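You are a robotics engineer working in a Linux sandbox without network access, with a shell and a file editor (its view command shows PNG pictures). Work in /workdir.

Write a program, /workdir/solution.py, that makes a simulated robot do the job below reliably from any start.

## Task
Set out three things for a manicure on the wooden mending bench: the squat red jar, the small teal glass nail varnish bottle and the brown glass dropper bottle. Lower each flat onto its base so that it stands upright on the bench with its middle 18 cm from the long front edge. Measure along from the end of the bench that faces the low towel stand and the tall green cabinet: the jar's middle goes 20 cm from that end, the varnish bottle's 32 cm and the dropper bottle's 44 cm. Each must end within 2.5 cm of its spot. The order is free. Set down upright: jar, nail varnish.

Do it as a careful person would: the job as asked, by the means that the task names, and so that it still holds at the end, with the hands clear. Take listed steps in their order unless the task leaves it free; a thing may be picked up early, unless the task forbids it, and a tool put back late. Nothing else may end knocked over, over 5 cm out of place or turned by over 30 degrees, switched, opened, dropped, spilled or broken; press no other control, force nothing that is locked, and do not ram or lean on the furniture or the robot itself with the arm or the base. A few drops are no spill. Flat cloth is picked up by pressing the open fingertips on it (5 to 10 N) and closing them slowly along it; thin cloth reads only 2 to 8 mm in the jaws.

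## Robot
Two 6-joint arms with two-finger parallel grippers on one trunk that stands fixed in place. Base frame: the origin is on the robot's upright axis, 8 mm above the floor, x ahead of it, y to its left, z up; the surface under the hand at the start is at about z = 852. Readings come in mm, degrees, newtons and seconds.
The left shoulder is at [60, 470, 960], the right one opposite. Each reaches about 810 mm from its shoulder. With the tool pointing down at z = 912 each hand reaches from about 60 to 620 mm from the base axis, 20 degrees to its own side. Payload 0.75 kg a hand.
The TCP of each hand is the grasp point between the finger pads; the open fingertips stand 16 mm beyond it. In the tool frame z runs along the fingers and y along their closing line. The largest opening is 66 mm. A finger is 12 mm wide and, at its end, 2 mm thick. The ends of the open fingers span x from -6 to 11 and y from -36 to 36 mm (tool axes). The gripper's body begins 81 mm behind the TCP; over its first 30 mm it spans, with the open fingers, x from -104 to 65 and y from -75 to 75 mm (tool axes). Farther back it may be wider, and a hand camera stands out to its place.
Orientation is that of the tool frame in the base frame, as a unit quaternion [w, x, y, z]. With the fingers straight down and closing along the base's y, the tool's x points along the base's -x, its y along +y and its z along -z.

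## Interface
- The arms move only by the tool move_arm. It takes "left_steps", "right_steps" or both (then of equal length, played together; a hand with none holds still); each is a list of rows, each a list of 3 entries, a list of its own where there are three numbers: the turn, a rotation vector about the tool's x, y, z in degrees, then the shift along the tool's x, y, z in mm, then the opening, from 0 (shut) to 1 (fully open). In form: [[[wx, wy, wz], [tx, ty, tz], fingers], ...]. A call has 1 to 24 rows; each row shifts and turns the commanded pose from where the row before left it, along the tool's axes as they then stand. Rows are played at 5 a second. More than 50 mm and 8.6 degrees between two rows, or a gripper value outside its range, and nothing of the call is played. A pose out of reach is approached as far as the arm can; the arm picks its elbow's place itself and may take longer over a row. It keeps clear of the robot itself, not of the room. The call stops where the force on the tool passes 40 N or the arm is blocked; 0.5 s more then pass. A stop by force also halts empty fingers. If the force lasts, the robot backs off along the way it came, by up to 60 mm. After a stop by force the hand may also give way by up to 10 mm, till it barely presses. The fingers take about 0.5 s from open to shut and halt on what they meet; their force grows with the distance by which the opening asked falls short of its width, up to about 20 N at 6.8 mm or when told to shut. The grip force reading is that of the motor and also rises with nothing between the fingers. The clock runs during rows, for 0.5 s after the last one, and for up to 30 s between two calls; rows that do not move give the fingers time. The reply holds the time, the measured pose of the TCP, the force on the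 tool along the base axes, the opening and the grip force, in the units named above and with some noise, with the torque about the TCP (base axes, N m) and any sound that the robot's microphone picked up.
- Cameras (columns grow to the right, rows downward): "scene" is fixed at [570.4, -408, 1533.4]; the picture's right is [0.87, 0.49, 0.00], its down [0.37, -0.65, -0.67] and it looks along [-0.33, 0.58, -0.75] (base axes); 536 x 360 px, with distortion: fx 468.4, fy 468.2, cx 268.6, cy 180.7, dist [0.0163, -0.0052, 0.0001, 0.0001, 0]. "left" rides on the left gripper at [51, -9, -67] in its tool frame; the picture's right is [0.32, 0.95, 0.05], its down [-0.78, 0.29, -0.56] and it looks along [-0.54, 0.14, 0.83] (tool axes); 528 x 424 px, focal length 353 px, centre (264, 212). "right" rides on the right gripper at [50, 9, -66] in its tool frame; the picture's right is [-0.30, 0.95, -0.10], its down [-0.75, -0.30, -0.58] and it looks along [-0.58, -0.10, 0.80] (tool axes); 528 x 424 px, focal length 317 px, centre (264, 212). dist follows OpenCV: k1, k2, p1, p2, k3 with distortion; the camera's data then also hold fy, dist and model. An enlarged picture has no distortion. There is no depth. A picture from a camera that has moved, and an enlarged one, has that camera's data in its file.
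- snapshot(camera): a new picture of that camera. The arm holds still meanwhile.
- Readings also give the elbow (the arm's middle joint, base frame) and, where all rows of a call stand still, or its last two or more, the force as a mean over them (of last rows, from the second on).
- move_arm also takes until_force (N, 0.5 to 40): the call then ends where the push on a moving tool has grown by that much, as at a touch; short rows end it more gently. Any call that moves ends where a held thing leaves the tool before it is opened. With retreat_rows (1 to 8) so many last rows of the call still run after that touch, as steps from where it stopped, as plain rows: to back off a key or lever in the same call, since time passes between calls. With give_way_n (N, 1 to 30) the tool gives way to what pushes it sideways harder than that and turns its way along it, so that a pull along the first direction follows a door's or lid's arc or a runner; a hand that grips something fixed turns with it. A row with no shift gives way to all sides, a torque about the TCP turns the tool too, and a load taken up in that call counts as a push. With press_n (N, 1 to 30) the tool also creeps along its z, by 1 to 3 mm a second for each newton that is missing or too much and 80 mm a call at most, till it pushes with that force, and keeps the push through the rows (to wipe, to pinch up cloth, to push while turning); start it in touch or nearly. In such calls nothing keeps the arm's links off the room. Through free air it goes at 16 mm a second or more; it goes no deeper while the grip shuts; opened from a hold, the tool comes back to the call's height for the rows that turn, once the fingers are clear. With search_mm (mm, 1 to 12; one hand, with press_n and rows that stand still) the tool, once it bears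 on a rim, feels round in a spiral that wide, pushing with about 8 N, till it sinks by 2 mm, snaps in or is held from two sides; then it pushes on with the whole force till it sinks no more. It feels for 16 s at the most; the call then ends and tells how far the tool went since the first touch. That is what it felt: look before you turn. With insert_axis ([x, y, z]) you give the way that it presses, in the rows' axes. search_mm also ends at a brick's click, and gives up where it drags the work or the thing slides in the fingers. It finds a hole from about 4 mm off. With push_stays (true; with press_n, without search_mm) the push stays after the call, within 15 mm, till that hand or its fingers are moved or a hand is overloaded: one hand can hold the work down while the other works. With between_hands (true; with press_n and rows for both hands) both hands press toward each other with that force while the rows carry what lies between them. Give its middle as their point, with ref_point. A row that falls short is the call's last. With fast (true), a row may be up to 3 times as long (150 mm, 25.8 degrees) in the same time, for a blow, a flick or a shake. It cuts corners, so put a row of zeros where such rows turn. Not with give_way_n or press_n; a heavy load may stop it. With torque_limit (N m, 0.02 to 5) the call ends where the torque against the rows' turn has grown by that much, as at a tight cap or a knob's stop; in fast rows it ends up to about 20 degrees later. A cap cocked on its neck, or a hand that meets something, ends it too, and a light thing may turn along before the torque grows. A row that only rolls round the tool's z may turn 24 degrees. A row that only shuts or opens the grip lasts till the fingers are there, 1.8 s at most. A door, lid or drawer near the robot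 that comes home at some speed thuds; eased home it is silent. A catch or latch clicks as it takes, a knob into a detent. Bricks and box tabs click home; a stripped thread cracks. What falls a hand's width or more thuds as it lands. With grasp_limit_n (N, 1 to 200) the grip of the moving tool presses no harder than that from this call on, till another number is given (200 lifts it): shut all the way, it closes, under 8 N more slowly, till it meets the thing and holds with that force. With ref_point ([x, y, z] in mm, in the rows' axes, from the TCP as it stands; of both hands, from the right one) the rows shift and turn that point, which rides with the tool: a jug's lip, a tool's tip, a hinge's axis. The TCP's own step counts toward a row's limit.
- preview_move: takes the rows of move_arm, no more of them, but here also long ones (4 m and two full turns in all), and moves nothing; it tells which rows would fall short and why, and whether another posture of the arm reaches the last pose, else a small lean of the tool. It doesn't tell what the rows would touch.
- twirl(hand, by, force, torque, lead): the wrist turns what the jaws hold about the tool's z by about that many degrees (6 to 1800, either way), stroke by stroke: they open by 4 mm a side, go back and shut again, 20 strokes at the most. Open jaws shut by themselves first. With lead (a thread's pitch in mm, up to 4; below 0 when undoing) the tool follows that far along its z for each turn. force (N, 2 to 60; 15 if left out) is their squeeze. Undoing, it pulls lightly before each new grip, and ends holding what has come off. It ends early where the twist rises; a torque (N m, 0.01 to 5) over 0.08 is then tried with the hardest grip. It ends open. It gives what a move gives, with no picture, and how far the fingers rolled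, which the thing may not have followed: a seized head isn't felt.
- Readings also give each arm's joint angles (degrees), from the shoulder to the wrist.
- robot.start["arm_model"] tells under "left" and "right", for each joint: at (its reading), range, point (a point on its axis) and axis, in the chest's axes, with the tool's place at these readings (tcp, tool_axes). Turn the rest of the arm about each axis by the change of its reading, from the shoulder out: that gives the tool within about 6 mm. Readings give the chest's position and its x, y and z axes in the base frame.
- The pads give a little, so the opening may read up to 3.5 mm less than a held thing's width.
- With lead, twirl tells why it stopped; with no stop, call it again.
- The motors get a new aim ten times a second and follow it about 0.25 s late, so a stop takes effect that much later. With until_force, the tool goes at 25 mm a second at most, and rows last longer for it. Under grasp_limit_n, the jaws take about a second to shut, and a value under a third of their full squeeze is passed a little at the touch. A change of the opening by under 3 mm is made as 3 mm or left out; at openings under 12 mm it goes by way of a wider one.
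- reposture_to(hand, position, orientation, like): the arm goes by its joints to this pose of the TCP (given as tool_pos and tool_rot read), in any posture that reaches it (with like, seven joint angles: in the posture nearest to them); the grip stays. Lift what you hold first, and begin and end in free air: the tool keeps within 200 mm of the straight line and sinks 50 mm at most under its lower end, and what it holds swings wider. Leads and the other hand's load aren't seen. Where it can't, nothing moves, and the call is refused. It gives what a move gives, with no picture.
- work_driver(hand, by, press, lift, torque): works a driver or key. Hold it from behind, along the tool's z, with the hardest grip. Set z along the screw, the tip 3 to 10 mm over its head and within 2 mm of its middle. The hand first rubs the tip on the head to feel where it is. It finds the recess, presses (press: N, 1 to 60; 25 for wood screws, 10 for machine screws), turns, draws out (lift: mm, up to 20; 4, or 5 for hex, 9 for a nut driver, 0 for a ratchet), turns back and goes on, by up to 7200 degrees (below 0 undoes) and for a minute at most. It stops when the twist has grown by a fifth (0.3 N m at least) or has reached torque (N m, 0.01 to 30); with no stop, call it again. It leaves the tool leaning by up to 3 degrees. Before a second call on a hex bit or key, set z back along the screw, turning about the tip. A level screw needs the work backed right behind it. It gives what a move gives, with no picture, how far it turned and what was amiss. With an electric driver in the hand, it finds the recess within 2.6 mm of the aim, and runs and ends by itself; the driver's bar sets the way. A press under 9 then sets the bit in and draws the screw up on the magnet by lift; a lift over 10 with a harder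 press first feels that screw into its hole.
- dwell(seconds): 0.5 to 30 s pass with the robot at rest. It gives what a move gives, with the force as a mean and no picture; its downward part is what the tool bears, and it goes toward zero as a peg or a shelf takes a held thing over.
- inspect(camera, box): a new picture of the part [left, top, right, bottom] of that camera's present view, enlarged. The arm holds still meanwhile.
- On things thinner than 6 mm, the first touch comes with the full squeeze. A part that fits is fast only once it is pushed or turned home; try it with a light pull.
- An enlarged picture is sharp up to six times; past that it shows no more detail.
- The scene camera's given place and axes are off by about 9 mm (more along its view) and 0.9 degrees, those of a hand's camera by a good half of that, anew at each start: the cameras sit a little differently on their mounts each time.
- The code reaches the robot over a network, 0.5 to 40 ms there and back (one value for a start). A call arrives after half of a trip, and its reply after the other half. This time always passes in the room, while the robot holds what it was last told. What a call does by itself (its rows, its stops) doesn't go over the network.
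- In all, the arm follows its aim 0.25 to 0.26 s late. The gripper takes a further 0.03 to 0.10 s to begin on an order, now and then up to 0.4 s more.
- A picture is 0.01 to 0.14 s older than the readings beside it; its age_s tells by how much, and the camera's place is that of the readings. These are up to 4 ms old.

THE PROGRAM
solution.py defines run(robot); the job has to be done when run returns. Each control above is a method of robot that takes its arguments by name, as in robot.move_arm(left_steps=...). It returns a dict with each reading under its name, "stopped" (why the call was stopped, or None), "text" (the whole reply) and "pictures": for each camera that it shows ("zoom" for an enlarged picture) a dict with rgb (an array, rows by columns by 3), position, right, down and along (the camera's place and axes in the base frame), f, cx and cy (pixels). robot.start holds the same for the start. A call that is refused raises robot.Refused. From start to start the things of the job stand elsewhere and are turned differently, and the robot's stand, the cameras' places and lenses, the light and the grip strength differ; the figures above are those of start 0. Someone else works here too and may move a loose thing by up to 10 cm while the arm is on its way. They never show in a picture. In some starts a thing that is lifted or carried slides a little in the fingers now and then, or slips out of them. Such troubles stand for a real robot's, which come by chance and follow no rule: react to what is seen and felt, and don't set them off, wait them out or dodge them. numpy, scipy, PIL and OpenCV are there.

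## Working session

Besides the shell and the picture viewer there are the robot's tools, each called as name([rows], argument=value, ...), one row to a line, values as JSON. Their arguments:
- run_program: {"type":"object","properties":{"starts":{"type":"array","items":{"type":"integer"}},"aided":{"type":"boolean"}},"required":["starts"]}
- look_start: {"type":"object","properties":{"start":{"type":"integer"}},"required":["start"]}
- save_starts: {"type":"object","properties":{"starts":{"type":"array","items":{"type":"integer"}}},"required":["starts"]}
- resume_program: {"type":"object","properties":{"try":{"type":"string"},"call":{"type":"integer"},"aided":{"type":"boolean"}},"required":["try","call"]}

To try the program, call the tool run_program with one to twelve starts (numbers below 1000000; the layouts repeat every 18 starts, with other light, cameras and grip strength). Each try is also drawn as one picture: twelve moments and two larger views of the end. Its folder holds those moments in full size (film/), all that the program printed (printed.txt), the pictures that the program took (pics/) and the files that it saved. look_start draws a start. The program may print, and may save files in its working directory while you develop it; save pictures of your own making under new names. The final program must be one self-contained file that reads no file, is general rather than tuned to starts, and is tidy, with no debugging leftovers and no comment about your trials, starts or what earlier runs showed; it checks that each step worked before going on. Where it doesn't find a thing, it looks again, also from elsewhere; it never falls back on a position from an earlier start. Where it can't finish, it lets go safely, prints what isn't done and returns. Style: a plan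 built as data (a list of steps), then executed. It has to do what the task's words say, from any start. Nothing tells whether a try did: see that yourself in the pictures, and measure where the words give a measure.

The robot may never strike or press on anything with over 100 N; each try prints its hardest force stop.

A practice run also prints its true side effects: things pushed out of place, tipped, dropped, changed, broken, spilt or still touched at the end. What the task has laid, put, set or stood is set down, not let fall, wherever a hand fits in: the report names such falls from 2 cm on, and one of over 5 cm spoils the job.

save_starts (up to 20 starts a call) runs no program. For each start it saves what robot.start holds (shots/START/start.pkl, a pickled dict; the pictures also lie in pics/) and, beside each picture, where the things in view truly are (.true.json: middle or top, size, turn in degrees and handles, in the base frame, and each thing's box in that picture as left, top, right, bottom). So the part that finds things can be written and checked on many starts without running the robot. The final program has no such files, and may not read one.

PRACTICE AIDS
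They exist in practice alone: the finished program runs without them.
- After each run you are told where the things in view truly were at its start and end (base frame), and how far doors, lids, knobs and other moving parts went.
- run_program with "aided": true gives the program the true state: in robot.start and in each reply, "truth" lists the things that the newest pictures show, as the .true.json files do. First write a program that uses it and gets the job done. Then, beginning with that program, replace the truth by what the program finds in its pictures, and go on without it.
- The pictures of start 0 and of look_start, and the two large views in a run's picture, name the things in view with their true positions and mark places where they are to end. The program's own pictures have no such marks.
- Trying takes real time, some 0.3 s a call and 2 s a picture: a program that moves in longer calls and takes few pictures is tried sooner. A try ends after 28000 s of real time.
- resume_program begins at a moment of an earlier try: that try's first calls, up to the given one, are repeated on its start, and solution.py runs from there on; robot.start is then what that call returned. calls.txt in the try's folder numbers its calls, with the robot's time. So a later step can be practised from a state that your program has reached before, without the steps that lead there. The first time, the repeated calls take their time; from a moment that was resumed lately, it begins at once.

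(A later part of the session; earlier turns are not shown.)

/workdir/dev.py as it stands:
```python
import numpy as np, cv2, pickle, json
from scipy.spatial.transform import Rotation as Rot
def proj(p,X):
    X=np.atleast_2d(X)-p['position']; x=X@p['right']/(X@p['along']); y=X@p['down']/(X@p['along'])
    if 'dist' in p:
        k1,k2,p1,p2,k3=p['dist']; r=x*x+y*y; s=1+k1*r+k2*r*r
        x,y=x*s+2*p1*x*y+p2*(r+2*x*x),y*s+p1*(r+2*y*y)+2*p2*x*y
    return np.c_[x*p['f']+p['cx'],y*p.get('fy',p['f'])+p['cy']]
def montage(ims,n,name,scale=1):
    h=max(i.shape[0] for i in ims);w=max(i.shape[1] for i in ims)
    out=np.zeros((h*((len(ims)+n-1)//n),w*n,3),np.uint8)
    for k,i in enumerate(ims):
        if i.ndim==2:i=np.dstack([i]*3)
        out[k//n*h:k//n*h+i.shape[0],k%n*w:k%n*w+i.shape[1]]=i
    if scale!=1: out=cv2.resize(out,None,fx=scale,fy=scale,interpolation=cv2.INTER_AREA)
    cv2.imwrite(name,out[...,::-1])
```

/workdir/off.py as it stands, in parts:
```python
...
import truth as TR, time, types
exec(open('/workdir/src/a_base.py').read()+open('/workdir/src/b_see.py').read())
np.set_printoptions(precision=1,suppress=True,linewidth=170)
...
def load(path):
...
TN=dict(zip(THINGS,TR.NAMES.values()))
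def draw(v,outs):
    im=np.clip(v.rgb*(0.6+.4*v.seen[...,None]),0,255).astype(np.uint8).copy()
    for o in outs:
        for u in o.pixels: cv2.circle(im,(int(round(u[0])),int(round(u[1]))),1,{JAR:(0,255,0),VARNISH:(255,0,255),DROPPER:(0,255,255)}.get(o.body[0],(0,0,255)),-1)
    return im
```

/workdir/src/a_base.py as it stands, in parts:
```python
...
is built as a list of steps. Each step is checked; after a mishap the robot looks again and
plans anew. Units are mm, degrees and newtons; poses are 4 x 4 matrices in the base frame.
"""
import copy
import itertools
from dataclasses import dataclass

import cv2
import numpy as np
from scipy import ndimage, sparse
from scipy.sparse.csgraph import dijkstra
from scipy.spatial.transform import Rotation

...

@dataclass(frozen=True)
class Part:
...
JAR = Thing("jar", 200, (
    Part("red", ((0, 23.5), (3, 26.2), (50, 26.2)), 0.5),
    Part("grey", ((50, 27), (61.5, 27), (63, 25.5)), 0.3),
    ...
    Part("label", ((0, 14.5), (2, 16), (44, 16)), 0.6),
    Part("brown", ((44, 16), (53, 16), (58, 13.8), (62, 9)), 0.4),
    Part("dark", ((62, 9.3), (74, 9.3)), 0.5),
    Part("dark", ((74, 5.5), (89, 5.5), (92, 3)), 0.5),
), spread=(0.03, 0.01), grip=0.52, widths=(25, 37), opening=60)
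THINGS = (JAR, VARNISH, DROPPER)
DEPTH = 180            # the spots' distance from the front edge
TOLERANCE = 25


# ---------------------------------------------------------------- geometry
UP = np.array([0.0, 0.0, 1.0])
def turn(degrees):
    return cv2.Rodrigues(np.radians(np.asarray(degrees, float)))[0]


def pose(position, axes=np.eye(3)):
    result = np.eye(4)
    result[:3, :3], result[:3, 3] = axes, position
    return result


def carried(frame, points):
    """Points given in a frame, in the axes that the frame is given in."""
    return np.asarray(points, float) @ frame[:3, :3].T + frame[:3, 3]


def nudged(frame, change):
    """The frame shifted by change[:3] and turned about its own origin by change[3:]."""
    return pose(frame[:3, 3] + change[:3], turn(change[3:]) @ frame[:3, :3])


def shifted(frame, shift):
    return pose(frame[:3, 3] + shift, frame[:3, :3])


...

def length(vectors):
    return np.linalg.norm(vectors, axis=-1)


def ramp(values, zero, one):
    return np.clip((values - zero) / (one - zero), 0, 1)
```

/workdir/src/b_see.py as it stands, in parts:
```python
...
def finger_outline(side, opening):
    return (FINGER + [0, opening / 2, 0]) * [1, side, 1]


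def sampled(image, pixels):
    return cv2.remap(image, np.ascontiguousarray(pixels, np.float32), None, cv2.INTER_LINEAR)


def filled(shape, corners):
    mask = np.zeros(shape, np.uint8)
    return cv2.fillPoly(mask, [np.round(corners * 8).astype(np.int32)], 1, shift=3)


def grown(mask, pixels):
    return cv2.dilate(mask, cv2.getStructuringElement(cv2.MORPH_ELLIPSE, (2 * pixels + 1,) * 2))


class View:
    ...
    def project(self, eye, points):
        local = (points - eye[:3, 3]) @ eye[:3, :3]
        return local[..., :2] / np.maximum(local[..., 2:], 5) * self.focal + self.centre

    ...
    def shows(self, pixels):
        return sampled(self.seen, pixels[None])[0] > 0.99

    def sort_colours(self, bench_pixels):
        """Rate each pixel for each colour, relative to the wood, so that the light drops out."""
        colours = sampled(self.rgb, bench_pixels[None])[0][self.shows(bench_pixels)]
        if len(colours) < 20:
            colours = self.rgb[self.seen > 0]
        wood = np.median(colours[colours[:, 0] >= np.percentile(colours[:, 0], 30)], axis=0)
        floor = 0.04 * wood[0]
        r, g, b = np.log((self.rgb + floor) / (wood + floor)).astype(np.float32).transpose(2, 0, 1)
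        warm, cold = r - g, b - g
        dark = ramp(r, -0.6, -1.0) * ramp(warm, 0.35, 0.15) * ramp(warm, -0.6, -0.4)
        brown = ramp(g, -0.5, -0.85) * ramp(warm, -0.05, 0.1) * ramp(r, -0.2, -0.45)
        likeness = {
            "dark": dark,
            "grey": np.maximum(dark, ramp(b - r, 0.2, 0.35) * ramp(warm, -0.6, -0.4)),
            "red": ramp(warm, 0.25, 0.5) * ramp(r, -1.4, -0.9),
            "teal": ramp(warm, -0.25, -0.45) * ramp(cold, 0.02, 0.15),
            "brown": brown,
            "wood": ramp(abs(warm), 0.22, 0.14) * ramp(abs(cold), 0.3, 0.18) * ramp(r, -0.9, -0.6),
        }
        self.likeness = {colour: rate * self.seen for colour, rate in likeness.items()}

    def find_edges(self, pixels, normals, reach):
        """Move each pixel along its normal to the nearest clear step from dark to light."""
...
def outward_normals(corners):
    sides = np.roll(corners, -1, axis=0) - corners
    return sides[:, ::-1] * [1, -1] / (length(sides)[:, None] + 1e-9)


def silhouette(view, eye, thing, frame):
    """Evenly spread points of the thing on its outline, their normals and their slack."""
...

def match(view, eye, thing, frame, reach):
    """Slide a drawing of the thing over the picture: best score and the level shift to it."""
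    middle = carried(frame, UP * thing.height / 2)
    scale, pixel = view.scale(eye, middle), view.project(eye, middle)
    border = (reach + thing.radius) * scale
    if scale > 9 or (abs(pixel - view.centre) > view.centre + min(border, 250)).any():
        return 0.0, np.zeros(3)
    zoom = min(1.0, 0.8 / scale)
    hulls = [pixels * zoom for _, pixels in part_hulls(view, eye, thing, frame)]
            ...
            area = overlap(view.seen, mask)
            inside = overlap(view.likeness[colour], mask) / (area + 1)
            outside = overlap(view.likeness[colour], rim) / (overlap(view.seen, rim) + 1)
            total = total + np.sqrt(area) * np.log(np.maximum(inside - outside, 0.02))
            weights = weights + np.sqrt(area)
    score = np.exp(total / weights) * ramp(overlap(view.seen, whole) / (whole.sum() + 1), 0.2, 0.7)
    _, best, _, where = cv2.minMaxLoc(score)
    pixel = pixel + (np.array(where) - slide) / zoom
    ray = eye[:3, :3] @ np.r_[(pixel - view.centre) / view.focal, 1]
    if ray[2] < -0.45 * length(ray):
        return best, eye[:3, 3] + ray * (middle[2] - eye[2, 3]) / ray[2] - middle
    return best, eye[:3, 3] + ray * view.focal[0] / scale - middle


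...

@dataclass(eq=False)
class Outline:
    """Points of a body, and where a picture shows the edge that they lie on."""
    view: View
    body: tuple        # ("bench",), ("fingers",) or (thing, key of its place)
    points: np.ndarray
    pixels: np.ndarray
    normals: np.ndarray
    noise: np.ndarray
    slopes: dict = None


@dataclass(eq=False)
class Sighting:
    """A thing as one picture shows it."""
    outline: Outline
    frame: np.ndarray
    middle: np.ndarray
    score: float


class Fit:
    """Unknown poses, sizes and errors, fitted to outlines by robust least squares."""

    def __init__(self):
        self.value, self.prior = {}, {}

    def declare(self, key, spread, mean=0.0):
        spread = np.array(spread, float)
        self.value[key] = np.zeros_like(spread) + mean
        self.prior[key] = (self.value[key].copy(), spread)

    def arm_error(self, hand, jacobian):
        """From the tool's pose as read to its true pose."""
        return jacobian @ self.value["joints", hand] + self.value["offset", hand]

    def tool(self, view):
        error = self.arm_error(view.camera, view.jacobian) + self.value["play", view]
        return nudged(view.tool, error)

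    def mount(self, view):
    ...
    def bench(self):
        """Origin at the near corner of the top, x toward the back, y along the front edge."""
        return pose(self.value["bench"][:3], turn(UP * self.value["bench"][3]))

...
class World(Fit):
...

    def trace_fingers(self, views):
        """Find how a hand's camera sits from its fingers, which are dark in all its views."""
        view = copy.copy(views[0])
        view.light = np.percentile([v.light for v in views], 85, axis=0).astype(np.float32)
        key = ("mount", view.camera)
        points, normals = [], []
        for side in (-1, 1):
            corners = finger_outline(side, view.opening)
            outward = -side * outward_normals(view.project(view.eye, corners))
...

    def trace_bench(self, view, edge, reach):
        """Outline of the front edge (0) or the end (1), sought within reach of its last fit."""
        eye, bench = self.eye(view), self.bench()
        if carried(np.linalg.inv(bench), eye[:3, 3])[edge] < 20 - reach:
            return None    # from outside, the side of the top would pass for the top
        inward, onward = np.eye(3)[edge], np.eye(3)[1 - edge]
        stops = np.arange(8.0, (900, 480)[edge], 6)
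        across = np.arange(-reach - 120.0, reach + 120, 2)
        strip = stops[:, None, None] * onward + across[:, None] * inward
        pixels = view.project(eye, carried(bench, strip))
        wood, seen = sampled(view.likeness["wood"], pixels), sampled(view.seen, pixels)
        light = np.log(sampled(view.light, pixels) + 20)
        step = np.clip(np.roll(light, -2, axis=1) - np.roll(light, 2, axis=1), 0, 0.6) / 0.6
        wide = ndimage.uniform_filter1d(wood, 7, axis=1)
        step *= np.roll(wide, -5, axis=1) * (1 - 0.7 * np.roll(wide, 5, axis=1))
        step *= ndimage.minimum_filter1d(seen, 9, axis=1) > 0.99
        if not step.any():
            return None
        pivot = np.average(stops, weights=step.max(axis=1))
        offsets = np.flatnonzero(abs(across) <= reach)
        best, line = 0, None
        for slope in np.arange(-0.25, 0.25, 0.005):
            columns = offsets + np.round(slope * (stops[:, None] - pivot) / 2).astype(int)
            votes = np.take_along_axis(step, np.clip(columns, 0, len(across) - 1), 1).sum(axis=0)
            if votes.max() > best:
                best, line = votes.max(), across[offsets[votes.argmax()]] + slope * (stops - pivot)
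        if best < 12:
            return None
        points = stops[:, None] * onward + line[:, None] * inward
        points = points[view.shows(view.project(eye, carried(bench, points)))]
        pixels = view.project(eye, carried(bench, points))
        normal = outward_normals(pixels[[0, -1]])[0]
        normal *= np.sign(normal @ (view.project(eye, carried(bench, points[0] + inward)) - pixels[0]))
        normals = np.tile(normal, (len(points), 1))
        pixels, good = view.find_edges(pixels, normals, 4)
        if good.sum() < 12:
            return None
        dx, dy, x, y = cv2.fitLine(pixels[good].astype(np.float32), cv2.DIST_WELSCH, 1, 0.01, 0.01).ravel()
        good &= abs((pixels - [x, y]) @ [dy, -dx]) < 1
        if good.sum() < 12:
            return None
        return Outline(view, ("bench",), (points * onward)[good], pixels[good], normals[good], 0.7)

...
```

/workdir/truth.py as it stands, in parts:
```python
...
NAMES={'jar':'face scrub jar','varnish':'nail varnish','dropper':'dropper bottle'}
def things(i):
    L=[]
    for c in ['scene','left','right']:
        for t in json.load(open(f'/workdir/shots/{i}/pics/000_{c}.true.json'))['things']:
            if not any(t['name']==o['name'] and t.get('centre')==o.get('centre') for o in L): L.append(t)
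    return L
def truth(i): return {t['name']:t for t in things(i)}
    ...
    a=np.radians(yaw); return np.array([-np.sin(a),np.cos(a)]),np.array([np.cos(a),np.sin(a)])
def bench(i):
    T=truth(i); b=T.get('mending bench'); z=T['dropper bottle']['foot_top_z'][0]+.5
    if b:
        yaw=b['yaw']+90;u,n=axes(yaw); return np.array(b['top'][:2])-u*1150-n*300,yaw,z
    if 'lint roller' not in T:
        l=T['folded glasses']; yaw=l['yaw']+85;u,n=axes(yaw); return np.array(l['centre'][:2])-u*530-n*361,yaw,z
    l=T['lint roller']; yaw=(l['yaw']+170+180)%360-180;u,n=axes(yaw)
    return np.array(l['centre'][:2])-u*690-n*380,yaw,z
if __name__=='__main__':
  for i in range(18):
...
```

View /workdir/pics/t0.png

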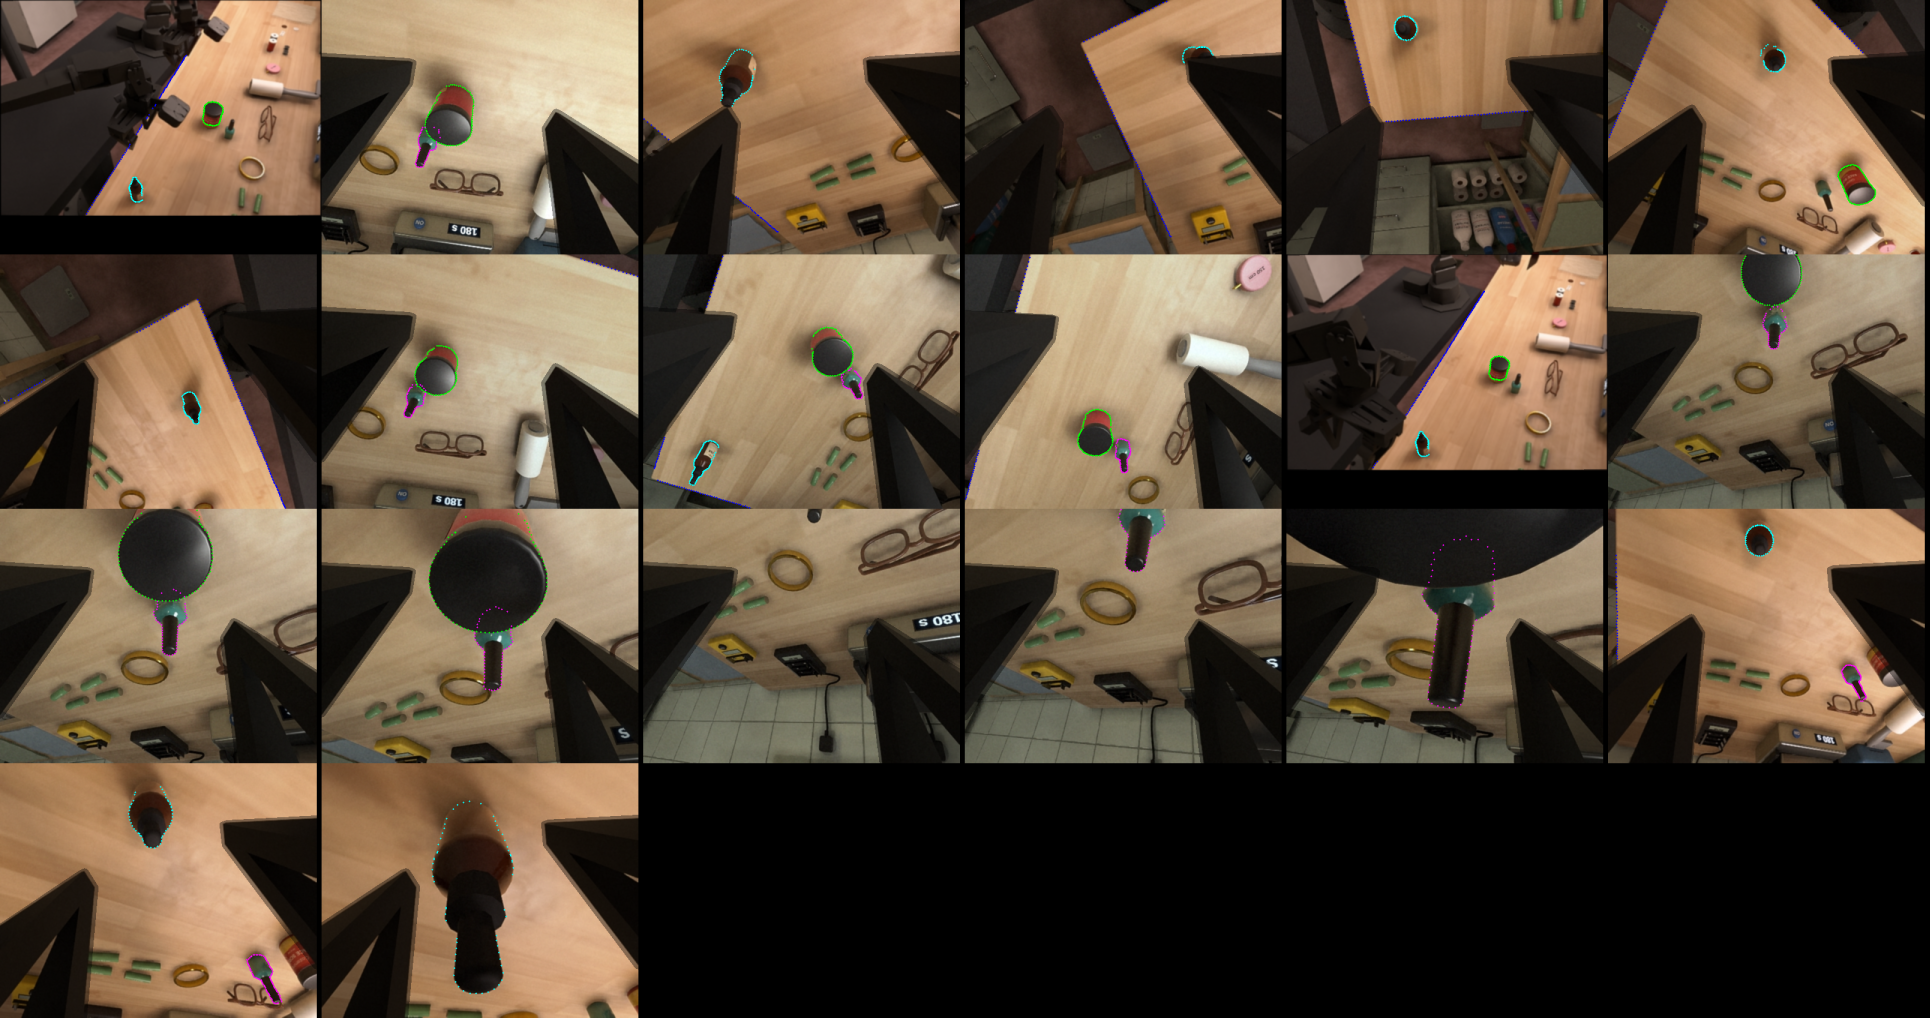

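```bash
cd /workdir && cp -r src src_old && python - <<'E'
import pickle,numpy as np
s=pickle.load(open('shots/0/start.pkl','rb'))
for h in('left','right'):
    for k,v in s['arm_model'][h].items(): print(h,k,np.round(v,2).tolist())
print([k for k in s['arm_model']])
E
```

```text
left at [50.24, 7.78, 0.0, 81.23, 0.0, 91.84, 50.17]
left range [[-175.0, 175.0], [-104.0, 70.0], [0.0, 0.0], [2.0, 178.0], [-175.0, 175.0], [-105.0, 126.0], [-175.0, 175.0]]
left point [[60.0, 470.0, -48.0], [60.0, 470.0, 0.0], [60.0, 470.0, 0.0], [123.7, 393.4, 289.2], [251.6, 239.7, 292.6], [315.5, 162.8, 294.3], [314.5, 164.0, 189.6]]
left axis [[0.0, 0.0, -1.0], [0.77, 0.64, 0.0], [0.0, 0.0, 0.0], [0.77, 0.64, 0.0], [-0.64, 0.77, -0.02], [0.77, 0.64, 0.0], [0.01, -0.01, 1.0]]Traceback (most recent call last):
  File "<stdin>", line 4, in <module>
    return _wrapfunc(a, 'round', decimals=decimals, out=out)
    return _wrapit(obj, method, *args, **kwds)
    result = getattr(arr, method)(*args, **kwds)
numpy._core._exceptions._UFuncOutputCastingError: Cannot cast ufunc 'multiply' output from dtype('float64') to dtype('bool') with casting rule 'same_kind'
```

```bash
cd /workdir && python - <<'E'
import re
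a=open('src/a_base.py').read()
a=a.replace("from scipy import ndimage, sparse\nfrom scipy.sparse.csgraph import dijkstra\n","from scipy import ndimage\n")
a=a.replace('((0, 23.5), (3, 26.2), (50, 26.2))','((0, 23.5), (3, 26), (50, 26))')
a=a.replace('((44, 16), (53, 16), (58, 13.8), (62, 9))','((44, 16), (51, 16), (58, 13.1), (62, 9))')
a=a.replace('((74, 5.5), (89, 5.5), (92, 3))','((74, 5.1), (88, 6), (92, 3))')
a=a.replace('''def length(vectors):''','''def resting(thing, place):
    """Frame of a thing that stands at (x, y), or lies at (x, y, heading of its top)."""
    if len(place) == 2:
        return pose([*place, 0])
    axes = turn(UP * place[2]) @ turn([0, 90, 0])
    return pose([*place[:2], thing.radius] - axes[:, 2] * thing.height / 2, axes)


def length(vectors):''')
open('src/a_base.py','w').write(a)
b=open('src/b_see.py').read()
b=b.replace('ramp(warm, -0.25, -0.45) * ramp(cold, 0.02, 0.15)','ramp(warm, -0.12, -0.27) * ramp(cold, -0.12, -0.02)')
i=b.index('@dataclass(eq=False)\nclass Sighting')
b=b[:i]+'''@dataclass(eq=False)
class Sighting:
    """A thing as one picture shows it."""
    outline: Outline
    shift: np.ndarray  # from where it was sought
    score: float


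class Fit:
    """Unknown poses, sizes and errors, fitted to outlines by robust least squares."""

    def __init__(self):
        self.value, self.prior = {}, {}
        self.loose_frame = np.eye(4)

    def declare(self, key, spread, mean=0.0):
        spread = np.array(spread, float)
        self.value[key] = np.zeros_like(spread) + mean
        self.prior[key] = (self.value[key].copy(), spread)

    def base(self):
        """The robot's base frame."""
        return np.linalg.inv(pose(self.value["bench"][:3], turn(UP * self.value["bench"][3])))

    def true_tool(self, hand, reading, jacobian, view):
        """The true pose of a tool, given that its arm has the same play as in that view."""
        error = jacobian @ self.value["joints", hand] + self.value["offset", hand]
        return self.base() @ nudged(reading, error + self.value.get(("play", view), 0))

    def mount(self, view):
        """The camera's true pose on its tool, or in the base frame."""
        return nudged(view.eye, self.value["mount", view.camera])

    def eye(self, view):
        if view.tool is None:
            return self.base() @ self.mount(view)
        return self.true_tool(view.camera, view.tool, view.jacobian, view) @ self.mount(view)

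    def stretch(self, thing):
        size, slim = 1 + self.value["size", thing]
        return np.diag([size, size, size * slim, 1])

    def frame(self, thing, place):
        if place == "loose":
            return nudged(self.loose_frame, self.value[place])
        return resting(thing, self.value[place])

    def unknowns(self, outline):
        view = outline.view
        keys = [("mount", view.camera), ("swell", view.camera)]
        if outline.body != "fingers":
            keys.append("bench")
            if view.tool is not None:
                keys += [("joints", view.camera), ("offset", view.camera), ("play", view)]
            if outline.body != "bench":
                keys += [("size", outline.body), outline.place]
        return keys

    def misfit(self, outline):
        view, body, points = outline.view, outline.body, outline.points
        if isinstance(body, Thing):
            points = carried(self.frame(body, outline.place) @ self.stretch(body), points)
        pixels = view.project(self.mount(view) if body == "fingers" else self.eye(view), points)
        gaps = ((pixels - outline.pixels) * outline.normals).sum(axis=1)
        return (gaps + self.value["swell", view.camera]) / outline.noise

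    def slopes(self, outline, key):
        if key not in outline.slopes:
            value, base, columns = self.value[key], self.misfit(outline), []
            for i, step in enumerate(self.prior[key][1] * 1e-3):
                value[i] += step
                columns.append((self.misfit(outline) - base) / step)
                value[i] -= step
            outline.slopes[key] = np.column_stack(columns)
        return outline.slopes[key]

    def solve(self, outlines, keys=None, leeways=(30, 10, 4, 2, 2)):
        """One Gauss-Newton round for each leeway: a misfit beyond it counts for little."""
        keys = keys or list(dict.fromkeys(k for o in outlines for k in self.unknowns(o)))
        ends = np.cumsum([len(self.value[key]) for key in keys])
        slots = {k: np.arange(end - len(self.value[k]), end) for k, end in zip(keys, ends)}
        mean, spread = (np.concatenate([self.prior[key][i] for key in keys]) for i in (0, 1))
        for leeway in leeways:
            normal = np.diag(spread ** -2)
            pull = (mean - np.concatenate([self.value[key] for key in keys])) / spread ** 2
            for outline in outlines:
                own = [key for key in self.unknowns(outline) if key in slots]
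                slopes = np.hstack([self.slopes(outline, key) for key in own])
                misfit, index = self.misfit(outline), np.concatenate([slots[key] for key in own])
                weights = min(1, 12 / len(misfit)) / (1 + (misfit / leeway) ** 2)
                normal[np.ix_(index, index)] += slopes.T * weights @ slopes
                pull[index] -= slopes.T @ (weights * misfit)
            change = np.linalg.solve(normal, pull)
            for key in keys:
                self.value[key] += change[slots[key]]


class World(Fit):
    """What the robot knows of the bench, the things and itself."""

    def __init__(self):
        super().__init__()
        self.outlines, self.places = [], {}
        self.declare("bench", [200, 200, 12, 10], mean=[280, -380, 857, 0])
        self.declare(("mount", "scene"), [6, 6, 8, 0.6, 0.6, 0.6])
        self.declare(("swell", "scene"), [0.3])
        for hand in HANDS:
            self.declare(("mount", hand), [3.5, 3.5, 4, 0.3, 0.3, 0.3])
            self.declare(("swell", hand), [0.3])
            self.declare(("joints", hand), [1, 1, 1, 2, 2, 2])
            self.declare(("offset", hand), [5, 5, 5, 2, 2, 2])
        for thing in THINGS:
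            self.declare(("size", thing), thing.spread)

    def place(self, thing):
        return self.value[self.places[thing]].copy()

    def admit(self, view):
        """Give a new picture its unknowns, blank out the fingers and rate its colours."""
        if view.tool is not None:
            self.declare(("play", view), [1.5, 1.5, 1.5, 0.5, 0.5, 0.5])
            for side in (-1, 1):
                corners = view.project(self.mount(view), finger_outline(side, view.opening))
                corners[0] += 4 * (corners[0] - corners[1])
                corners[4] += 4 * (corners[4] - corners[3])
                view.seen *= 1 - grown(filled(view.seen.shape, corners), 5)
        top = np.mgrid[60:340:12, 60:760:12, 0:1].reshape(3, -1).T
        view.sort_colours(view.project(self.eye(view), top))

'''+b[b.index('    def trace_fingers'):b.index('    def trace_bench')].replace('("fingers",)','"fingers"')+'''    def trace_bench(self, view, edge, reach):
        """Outline of the front edge (0) or the end (1), sought within reach of its last fit."""
        eye = self.eye(view)
        if eye[edge, 3] < -reach:
            return None    # from outside, the side of the top would pass for the top
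        inward, onward = np.eye(3)[edge], np.eye(3)[1 - edge]
        stops = np.arange(8.0, (900, 480)[edge], 6)
        across = np.arange(-reach - 120.0, reach + 120, 2)
        pixels = view.project(eye, stops[:, None, None] * onward + across[:, None] * inward)
        wood, seen = sampled(view.likeness["wood"], pixels), sampled(view.seen, pixels)
        light = np.log(sampled(view.light, pixels) + 20)
        step = np.clip(np.roll(light, -2, axis=1) - np.roll(light, 2, axis=1), 0, 0.6) / 0.6
        wide = ndimage.uniform_filter1d(wood, 15, axis=1)
        step *= np.roll(wide, -9, axis=1) * (1 - 0.7 * np.roll(wide, 9, axis=1))
        step *= ndimage.minimum_filter1d(seen, 9, axis=1) > 0.99
        if not step.any():
            return None
        pivot = np.average(stops, weights=step.max(axis=1))
        offsets = np.flatnonzero(abs(across) <= reach)
        best, line = 0, None
        for slope in np.arange(-1, 1, 3 / reach) * reach / 600:
            columns = offsets + np.round(slope * (stops[:, None] - pivot) / 2).astype(int)
            votes = np.take_along_axis(step, np.clip(columns, 0, len(across) - 1), 1).sum(axis=0)
            if votes.max() > best:
                best, line = votes.max(), across[offsets[votes.argmax()]] + slope * (stops - pivot)
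        if best < 12:
            return None
        points = stops[:, None] * onward + line[:, None] * inward
        points = points[view.shows(view.project(eye, points))]
        pixels = view.project(eye, points)
        normal = outward_normals(pixels[[0, -1]])[0]
        normal *= np.sign(normal @ (view.project(eye, points[0] + inward) - pixels[0]))
        normals = np.tile(normal, (len(points), 1))
        pixels, good = view.find_edges(pixels, normals, 4)
        if good.sum() >= 12:
            straight = cv2.fitLine(pixels[good].astype(np.float32), cv2.DIST_WELSCH, 1, 0.01, 0.01)
            dx, dy, x, y = straight.ravel()
            good &= abs((pixels - [x, y]) @ [dy, -dx]) < 1
        if good.sum() < 12:
            return None
        return Outline(view, "bench", (points * onward)[good], pixels[good], normals[good], 0.7)

    def find_bench(self, views):
        """Fit the front edge and the end, ever more narrowly; False unless both are seen twice."""
        others = [o for o in self.outlines if o.body != "bench"]
        for reach, leeway in ((180, 1000), (60, 100), (30, 30)):
            edges = [list(filter(None, (self.trace_bench(view, edge, reach) for view in views)))
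                     for edge in (0, 1)]
            if not all(edges):
                return False
            self.outlines = others + edges[0] + edges[1]
            self.solve(edges[0] + edges[1], ["bench"], (leeway, leeway / 3, 10))
            if reach < 100:
                self.refine()
        return min(map(len, edges)) >= 2

    def refine(self):
        """Fit everything to everything, and drop the outlines that disagree with the rest."""
        self.solve(self.outlines)
        self.outlines = [o for o in self.outlines if np.median(abs(self.misfit(o))) < 2.5]

    def trace_thing(self, view, thing, frame, reach):
        """Find the thing within reach of a frame and fit its outline; None if it isn't there."""
        eye, size = self.eye(view), self.value["size", thing].copy()
        sought = carried(frame @ self.stretch(thing), UP * thing.height / 2)
        for within in (reach, min(reach, 12)):
            score, shift = match(view, eye, thing, frame @ self.stretch(thing), within)
            frame = shifted(frame, shift)
        if score < 0.3:
            return None
        self.loose_frame = frame
        self.declare("loose", [15, 15, 15, 3, 3, 3])
        scale = view.scale(eye, carried(frame, UP * thing.height / 2))
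        share = 0
        for within in (4, 3, 2, 1.2):
            shape = frame @ self.stretch(thing)
            points, normals, slack = silhouette(view, eye, thing, shape)
            pixels = view.project(eye, carried(shape, points))
            pixels, good = view.find_edges(pixels, normals, max(within * scale, 2))
            if good.sum() < 12:
                share = 0
                break
            noise = np.hypot(0.5, slack[good] * scale)
            outline = Outline(view, thing, points[good], pixels[good], normals[good], noise)
            self.solve([outline], ["loose", ("size", thing)], (2 * within, within))
            frame = self.frame(thing, "loose")
            share = (abs(self.misfit(outline)) < 2).sum() / len(points)
        middle = carried(frame @ self.stretch(thing), UP * thing.height / 2)
        self.value["size", thing] = size
        if share < 0.4:
            return None
        return Sighting(outline, level_shift(eye, middle - eye[:3, 3], sought), score * share)

    def candidates(self, view, thing, places, reach):
        """The likeliest places of a thing in one picture, sought around the given ones."""
        eye, stretch = self.eye(view), self.stretch(thing)
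        matches = [(*match(view, eye, thing, resting(thing, place) @ stretch, reach), place)
                   for place in places]
        matches.sort(key=lambda found: -found[0])
        return [place + shift[:len(place)] for score, shift, place in matches[:3] if score > 0.25]

    def find_thing(self, thing, views):
        """Give the thing the place on which most pictures agree; False unless two of them do."""
        places = np.mgrid[50:400:100, 50:900:100].reshape(2, -1).T
        tried, best = [], (0, None, [])
        for place in (p for view in views for p in self.candidates(view, thing, places, 70)):
            if all(length(place - other) > 12 for other in tried):
                tried.append(place)
                frame = resting(thing, place)
                seen = list(filter(None, (self.trace_thing(v, thing, frame, 25) for v in views)))
                best = max(best, (sum(s.score for s in seen), place, seen), key=lambda b: b[0])
        score, place, seen = best
        if len(seen) < 2 or score < 0.9:
            return False
        self.settle(thing, place + np.median([s.shift for s in seen], axis=0)[:len(place)])
        for sighting in seen:
            self.record(sighting)
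        return True

    def settle(self, thing, place):
        """Start a new unknown for a thing's place, leaving older outlines with the old one."""
        self.places[thing] = ("place", len(self.value))
        self.declare(self.places[thing], [30] * len(place), place)

    def record(self, sighting):
        outline = sighting.outline
        outline.place, outline.slopes = self.places[outline.body], {}
        self.outlines.append(outline)

'''
b=b.replace('''    body: tuple        # ("bench",), ("fingers",) or (thing, key of its place)
''','''    body: object       # "bench", "fingers" or a Thing
''').replace('''    slopes: dict = None
''','''    place: object = "loose"    # key of the unknown that tells where the thing is
    slopes: dict = field(default_factory=dict)
''')
b=b.replace('''    ray = eye[:3, :3] @ np.r_[(pixel - view.centre) / view.focal, 1]
    if ray[2] < -0.45 * length(ray):
        return best, eye[:3, 3] + ray * (middle[2] - eye[2, 3]) / ray[2] - middle
    return best, eye[:3, 3] + ray * view.focal[0] / scale - middle
''','''    return best, level_shift(eye, eye[:3, :3] @ [*(pixel - view.centre) / view.focal, 1], middle)
''').replace('''def match(view''','''def level_shift(eye, ray, point):
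    """The shift that takes a point onto a line of sight: on the level, unless that is too flat."""
    toward = point - eye[:3, 3]
    if ray[2] < -0.45 * length(ray):
        return ray * toward[2] / ray[2] - toward
    return ray * length(toward) / length(ray) - toward


def match(view''')
open('src/b_see.py','w').write(b)
a=open('src/a_base.py').read()
a=a.replace("import dataclass\n","import dataclass, field\n").replace("TOLERANCE = 25\n",'TOLERANCE = 25\nHANDS = ("left", "right")\n').replace("@dataclass(frozen=True)","@dataclass(eq=False)")
a=a.replace("plans anew. Units are mm, degrees and newtons; poses are 4 x 4 matrices in the base frame.","plans anew.\n\nUnits are mm, degrees and newtons. Poses are 4 x 4 matrices in the bench frame, unless they are\nreadings or commands: from the front corner of the top, x runs to the back and y along the edge.")
open('src/a_base.py','w').write(a)
E
sed -i 's/\.get(o.body\[0\],/.get(o.body,/' off.py
cat > t4.py <<'E'
from off import *
import sys
for st in (0,1,3,4,5,6,8,11,13,15):
    V=load(f'runs/005_start{st}/log.pkl')[1:11];W=World();t0=time.time()
    ok=[W.trace_fingers([v for v in V if v.camera==h]) for h in('left','right')]
    for v in V: W.admit(v)
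    c,yaw,z=TR.bench(st);u,n=TR.axes(yaw);T=TR.truth(st)
    okb=W.find_bench(V);e1=W.value['bench']-[*c,z,yaw];t1=time.time()
    f=[W.find_thing(th,V) for th in THINGS];n0=len(W.outlines);W.refine()
    s=''
    for th,k in zip(THINGS,f):
        if k:
            d=np.array(T[TN[th]]['centre'][:2])-c;s+=f" {W.place(th)-[d@n,d@u]} n{sum(o.body is th for o in W.outlines)} h{W.stretch(th)[2,2]*th.height-np.diff(T[TN[th]]['foot_top_z'])[0]:.1f}"
        else: s+=' MISSING'
    print(st,all(ok),okb,e1,W.value['bench']-[*c,z,yaw],s,'drop',n0-len(W.outlines),round(t1-t0,1),round(time.time()-t1,1))
    montage([draw(v,[o for o in W.outlines if o.view is v]) for v in V],5,f'pics/t{st}.png',.7)
E
python t4.py
```

```text
0 True True [ 15.5 -19.8   5.3   0.4] [ 6.8  0.3 -1.2  0.3]  [-2.3  0.8] n6 h-0.3 [-1.8  0.4] n6 h0.1 [-2.4 -0.4] n7 h-1.4 drop 0 1.2 7.4
1 True True [  3.   -1.8 -10.6   0.6] [ 8.  -5.3 -4.5  0.7]  [-1.4  1.2] n6 h0.5 [0.7 5.4] n4 h0.2 [-1.2  1. ] n3 h0.1 drop 0 1.2 8.0
3 True True [-9.   7.8  6.9 -0. ] [-4.5  8.6 -0.2  0.4]  [ 2. -1.] n6 h-0.6 [ 2.2 -1.5] n5 h2.1 [ 0.9 -1.9] n5 h-2.6 drop 0 1.2 7.6
4 True True [ 5.5 -5.3 -0.8 -0.2] [5.8 3.  0.2 0.3]  [-4.6 -0.6] n7 h-0.6 [-5.  -0.9] n6 h-0.6 [-5.  -1.4] n7 h-2.0 drop 0 1.3 9.1
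5 True True [-11.4   6.7  -0.7  -0.9] [-10.1  -0.    1.2  -1.2]  [ 5.2 -5.1] n6 h0.8 [ 4.8 -4.5] n6 h1.5 [ 7.5 -5. ] n7 h-1.6 drop 0 1.3 9.2
6 True True [-1.9  0.9 -4.2 -0.3] [-1.2 -1.  -1.5 -0.1]  [-0.9 -1.3] n4 h-0.1 [-0.8 -0.5] n5 h1.2 [-2.  -1.2] n4 h-2.0 drop 0 1.2 7.4
8 True True [ 5.6 -0.2 -2.6  0.4] [ 6.7  1.3 -1.5  0.4]  [-3.4  0.7] n6 h0.2 [-1.8  0.5] n6 h0.5 [-4.7  1.4] n5 h-2.2 drop 0 1.4 9.4
11 True True [-6.6  2.9 -0.7 -1.1] [-9.   4.2 -4.1 -0.7]  [6.7 1.6] n6 h-0.2 [5.5 3.3] n6 h1.3 [6.3 1.6] n6 h-0.9 drop 0 1.3 8.1
13 True True [-8.3 -8.5 -3.7 -0.1] [-11.5   3.   -7.7  -0.8]  [3.8 1.4] n5 h-0.3 [4.6 3.7] n6 h0.7 [5.  3.1] n5 h-1.0 drop 0 1.3 8.2
15 True True [18.3  1.4 -2.3  0.2] [21.4 13.3  6.5  1.9]  [ -9.5 -12.8] n5 h-0.4 [-4.6 -7.2] n6 h-1.8 [-7.3 -7.8] n5 h-3.5 drop 1 1.3 9.8
```

```bash
cd /workdir && python - <<'E'
from truth import *
import collections
D=collections.defaultdict(list)
for i in range(18):
    c,yaw,z=bench(i);u,n=axes(yaw)
    for t in things(i):
        p=t.get('centre') or t.get('top')
        if p is None: continue
        d=np.array(p[:2])-c;D[t['name']].append(f"{i}:({d@u:.0f},{d@n:.0f})")
for k,v in D.items():
    if len(v)>=5 and k not in NAMES.values(): print(k,' '.join(v)[:330])
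print(truth(11).get('mending bench'),truth(15).get('mending bench'))
E
```

```text
mending bench 0:(1150,300) 4:(1150,300) 5:(1150,300) 6:(1150,300) 9:(1150,300) 11:(1150,300) 13:(1150,300) 15:(1150,300)
battery 0:(270,341) 0:(195,341) 0:(270,381) 0:(195,381) 1:(269,342) 1:(194,342) 1:(270,382) 1:(195,382) 2:(270,344) 2:(195,345) 2:(270,384) 2:(195,385) 3:(270,338) 3:(195,338) 3:(270,378) 3:(195,378) 4:(270,343) 4:(195,344) 4:(271,383) 4:(196,384) 6:(196,341) 6:(270,342) 6:(195,382) 6:(271,382) 7:(271,338) 7:(196,337) 7:(271,378) 7:(196
folded glasses 0:(530,361) 1:(529,361) 2:(530,362) 3:(531,359) 4:(531,362) 7:(530,359) 8:(529,361) 10:(530,361) 11:(530,356) 12:(530,361) 13:(529,356) 14:(530,361) 15:(530,363) 16:(530,361) 17:(530,361)
bangle 0:(365,346) 1:(399,331) 2:(400,333) 3:(372,390) 4:(400,333) 6:(371,356) 7:(401,329) 8:(399,332) 10:(379,368) 11:(400,325) 12:(400,331) 13:(400,326) 14:(400,331) 15:(373,329) 16:(401,398) 17:(401,331)
lint roller 0:(690,380) 1:(690,380) 2:(690,380) 3:(690,380) 4:(691,382) 7:(690,380) 8:(690,380) 10:(690,380) 11:(690,377) 13:(690,378) 14:(690,380) 15:(690,383) 16:(690,380)
{'name': 'mending bench', 'top': [544.0, 801.0, 851.0], 'size': [2200.0, 500.0], 'yaw': -90.0} {'name': 'mending bench', 'top': [490.0, 695.0, 853.0], 'size': [2200.0, 500.0], 'yaw': -85.0}
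```

View /workdir/pics/t15.png

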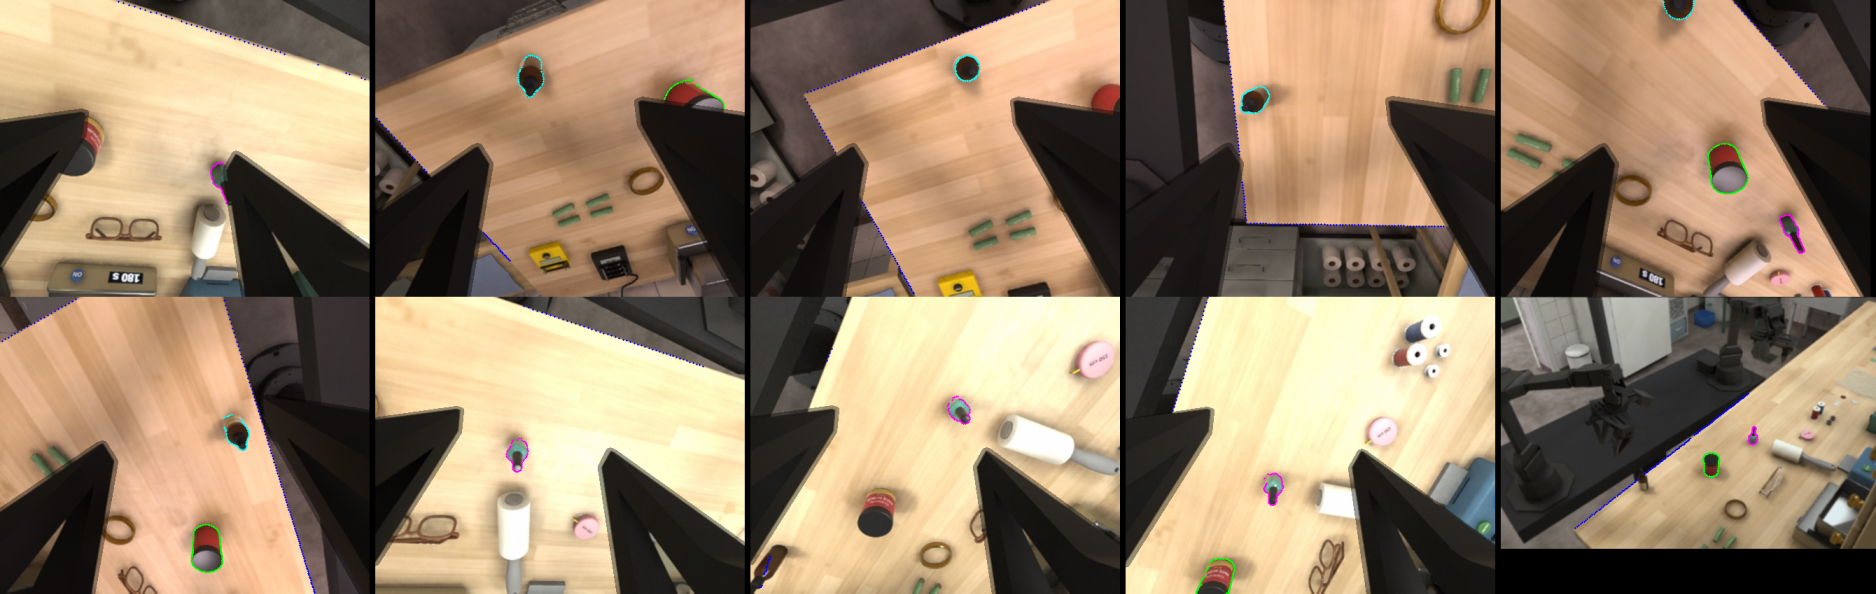

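```bash
cd /workdir && python - <<'E'
s=open('truth.py').read()
s=s.replace("def bench(i):","def bench0(i):").replace("if __name__","""FIX={'folded glasses':[(530,360)],'lint roller':[(690,380)],'mending bench':[(1150,300)],'battery':[(270,340),(195,340),(270,380),(195,380)]}
def bench(i):
    i%=18;c,yaw,z=bench0(i);u,n=axes(yaw);A=[];B=[]
    for t in things(i):
        if t['name'] in FIX:
            p=np.array((t.get('centre') or t['top'])[:2]);d=np.array([(p-c)@u,(p-c)@n])
            for f in FIX[t['name']]:
                if np.linalg.norm(d-f)<14: A.append(f[1]+1j*f[0]);B.append(p[0]+1j*p[1])
    if len(A)<2: return c,yaw,z
    A=np.array(A);B=np.array(B);r=((B-B.mean())*np.conj(A-A.mean())).sum();r/=abs(r);o=B.mean()-r*A.mean()
    return np.array([o.real,o.imag]),round(np.degrees(np.angle(r)),2),z
if __name__""")
open('truth.py','w').write(s)
b=open('src/b_see.py').read()
b=b.replace('''        if good.sum() < 12:
            return None
        return Outline(view, "bench"''','''        if good.sum() < 16 or length(np.ptp(pixels[good], axis=0)) < 100:
            return None
        return Outline(view, "bench"''')
open('src/b_see.py','w').write(b)
E
python truth.py | grep -v jar | cut -c1-100; python t4.py
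```

```text
0 [ 281. -343.] 5.06 851.5  folded (530,360) bangle(365,345) lint ro(690,380) battery(110,462)
1 [ 217. -386.] -1.74 868.5  bangle(400,330) folded (530,360) lint ro(690,380)
2 [ 199. -387.] 0.54 863.5  folded (530,360) bangle(400,330) lint ro(690,380)
3 [ 237. -323.] 1.74 853.5  folded (531,360) bangle(372,391) lint ro(690,380)
4 [ 221. -394.] 0.22 858.5  bangle(400,330) folded (530,360) lint ro(690,380)
5 [ 421. -480.] 7.0 853.5 
6 [ 221. -427.] -4.9 861.5  bangle(370,355)
7 [ 228. -396.] 0.69 861.5  folded (530,360) bangle(400,330) lint ro(689,380)
8 [ 227. -332.] 1.38 853.5  bangle(399,330) folded (530,360) battery(110,462) lint ro(690,380)
9 [ 267. -329.] 3.35 860.5 
10 [ 242. -351.] 1.28 857.5  folded (530,360) bangle(379,366) lint ro(690,380)
11 [ 236. -346.] -0.42 851.5  bangle(400,330) folded (530,360) lint ro(690,380)
12 [ 193. -321.] -4.94 868.5  bangle(400,330) folded (530,360)
13 [ 209. -336.] -6.35 850.5  folded (530,360) bangle(400,330) lint ro(690,380)
14 [ 216. -343.] -1.84 860.5  bangle(400,330) folded (530,360) lint ro(690,380)
15 [ 299. -478.] 5.35 853.5  folded (530,359) bangle(374,325) lint ro(690,380)
16 [ 232. -356.] -0.83 856.5  folded (530,360) lint ro(690,380) bangle(401,397)
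17 [ 222. -347.] -4.12 857.5  bangle(401,330) folded (530,360) battery(110,462)
0 True True [6.1 2.7 3.1 0.3] [5.3 4.5 2.2 0.2]  [-2.  -3.1] n6 h-0.4 [-1.8 -3.4] n6 h-0.1 [-2.  -3.3] n7 h-2.5 drop 0 1.2 8.6
1 True True [ -2.4   1.2 -11.8   0.5] [ 2.8 -3.  -4.3  0.4]  [ 1.3 -0.2] n6 h1.0 [1.  4.4] n4 h-0.7 [ 1.9 -0.6] n3 h1.8 drop 0 1.3 10.0
3 True True [-6.8 12.   7.1  0.3] [-0.5  6.4  0.9  0.8]  [0.9 1.4] n6 h-0.6 [1.6 0.9] n5 h2.2 [-0.6  0.4] n5 h-2.5 drop 0 1.5 10.3
4 True True [-0.5 -2.5 -3.1 -0.5] [1.9 3.9 0.2 0.1]  [-1.6 -1.1] n7 h-0.6 [-2.4 -0.9] n6 h-0.7 [-1.4 -1.8] n7 h-2.0 drop 0 1.4 13.2
5 True True [-11.4   6.7  -0.7  -0.9] [-10.1  -0.    1.2  -1.2]  [ 5.2 -5.1] n6 h0.8 [ 4.8 -4.5] n6 h1.5 [ 7.5 -5. ] n7 h-1.6 drop 0 1.2 10.3
6 True True [-3.9  1.2 -4.2 -0.4] [-3.2 -0.7 -1.5 -0.2]  [ 0.4 -1. ] n4 h-0.1 [ 0.2 -0.4] n5 h1.2 [-0.5 -1. ] n4 h-2.0 drop 0 1.5 8.6
8 True True [ 2.6  2.3 -2.3  0.1] [ 2.   3.8 -1.3 -0.1]  [-1.3 -0.9] n6 h0.1 [-0.7 -0.4] n6 h0.5 [-1.3 -0.8] n5 h-2.7 drop 0 1.5 11.6
11 True True [ 1.6  0.3 -0.8 -0.7] [-0.7  1.3 -4.7 -0.2]  [0.4 3.6] n6 h-0.2 [1.1 4.1] n6 h1.3 [0.1 2.9] n6 h-0.8 drop 0 1.4 8.7
13 True True [ -1.8 -10.6  -3.8   0.3] [-4.9  0.7 -7.7 -0.4]  [-0.1  2.6] n5 h-0.4 [1.3 3.6] n6 h0.6 [0.1 4.4] n5 h-1.2 drop 0 1.4 7.9
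15 True True [11.1  2.8 -2.3 -0.2] [14.3 14.7  6.5  1.5]  [ -5.2 -13.9] n5 h-0.4 [-1.6 -8.1] n6 h-1.8 [-1.8 -9.6] n5 h-3.5 drop 1 1.3 10.5
```

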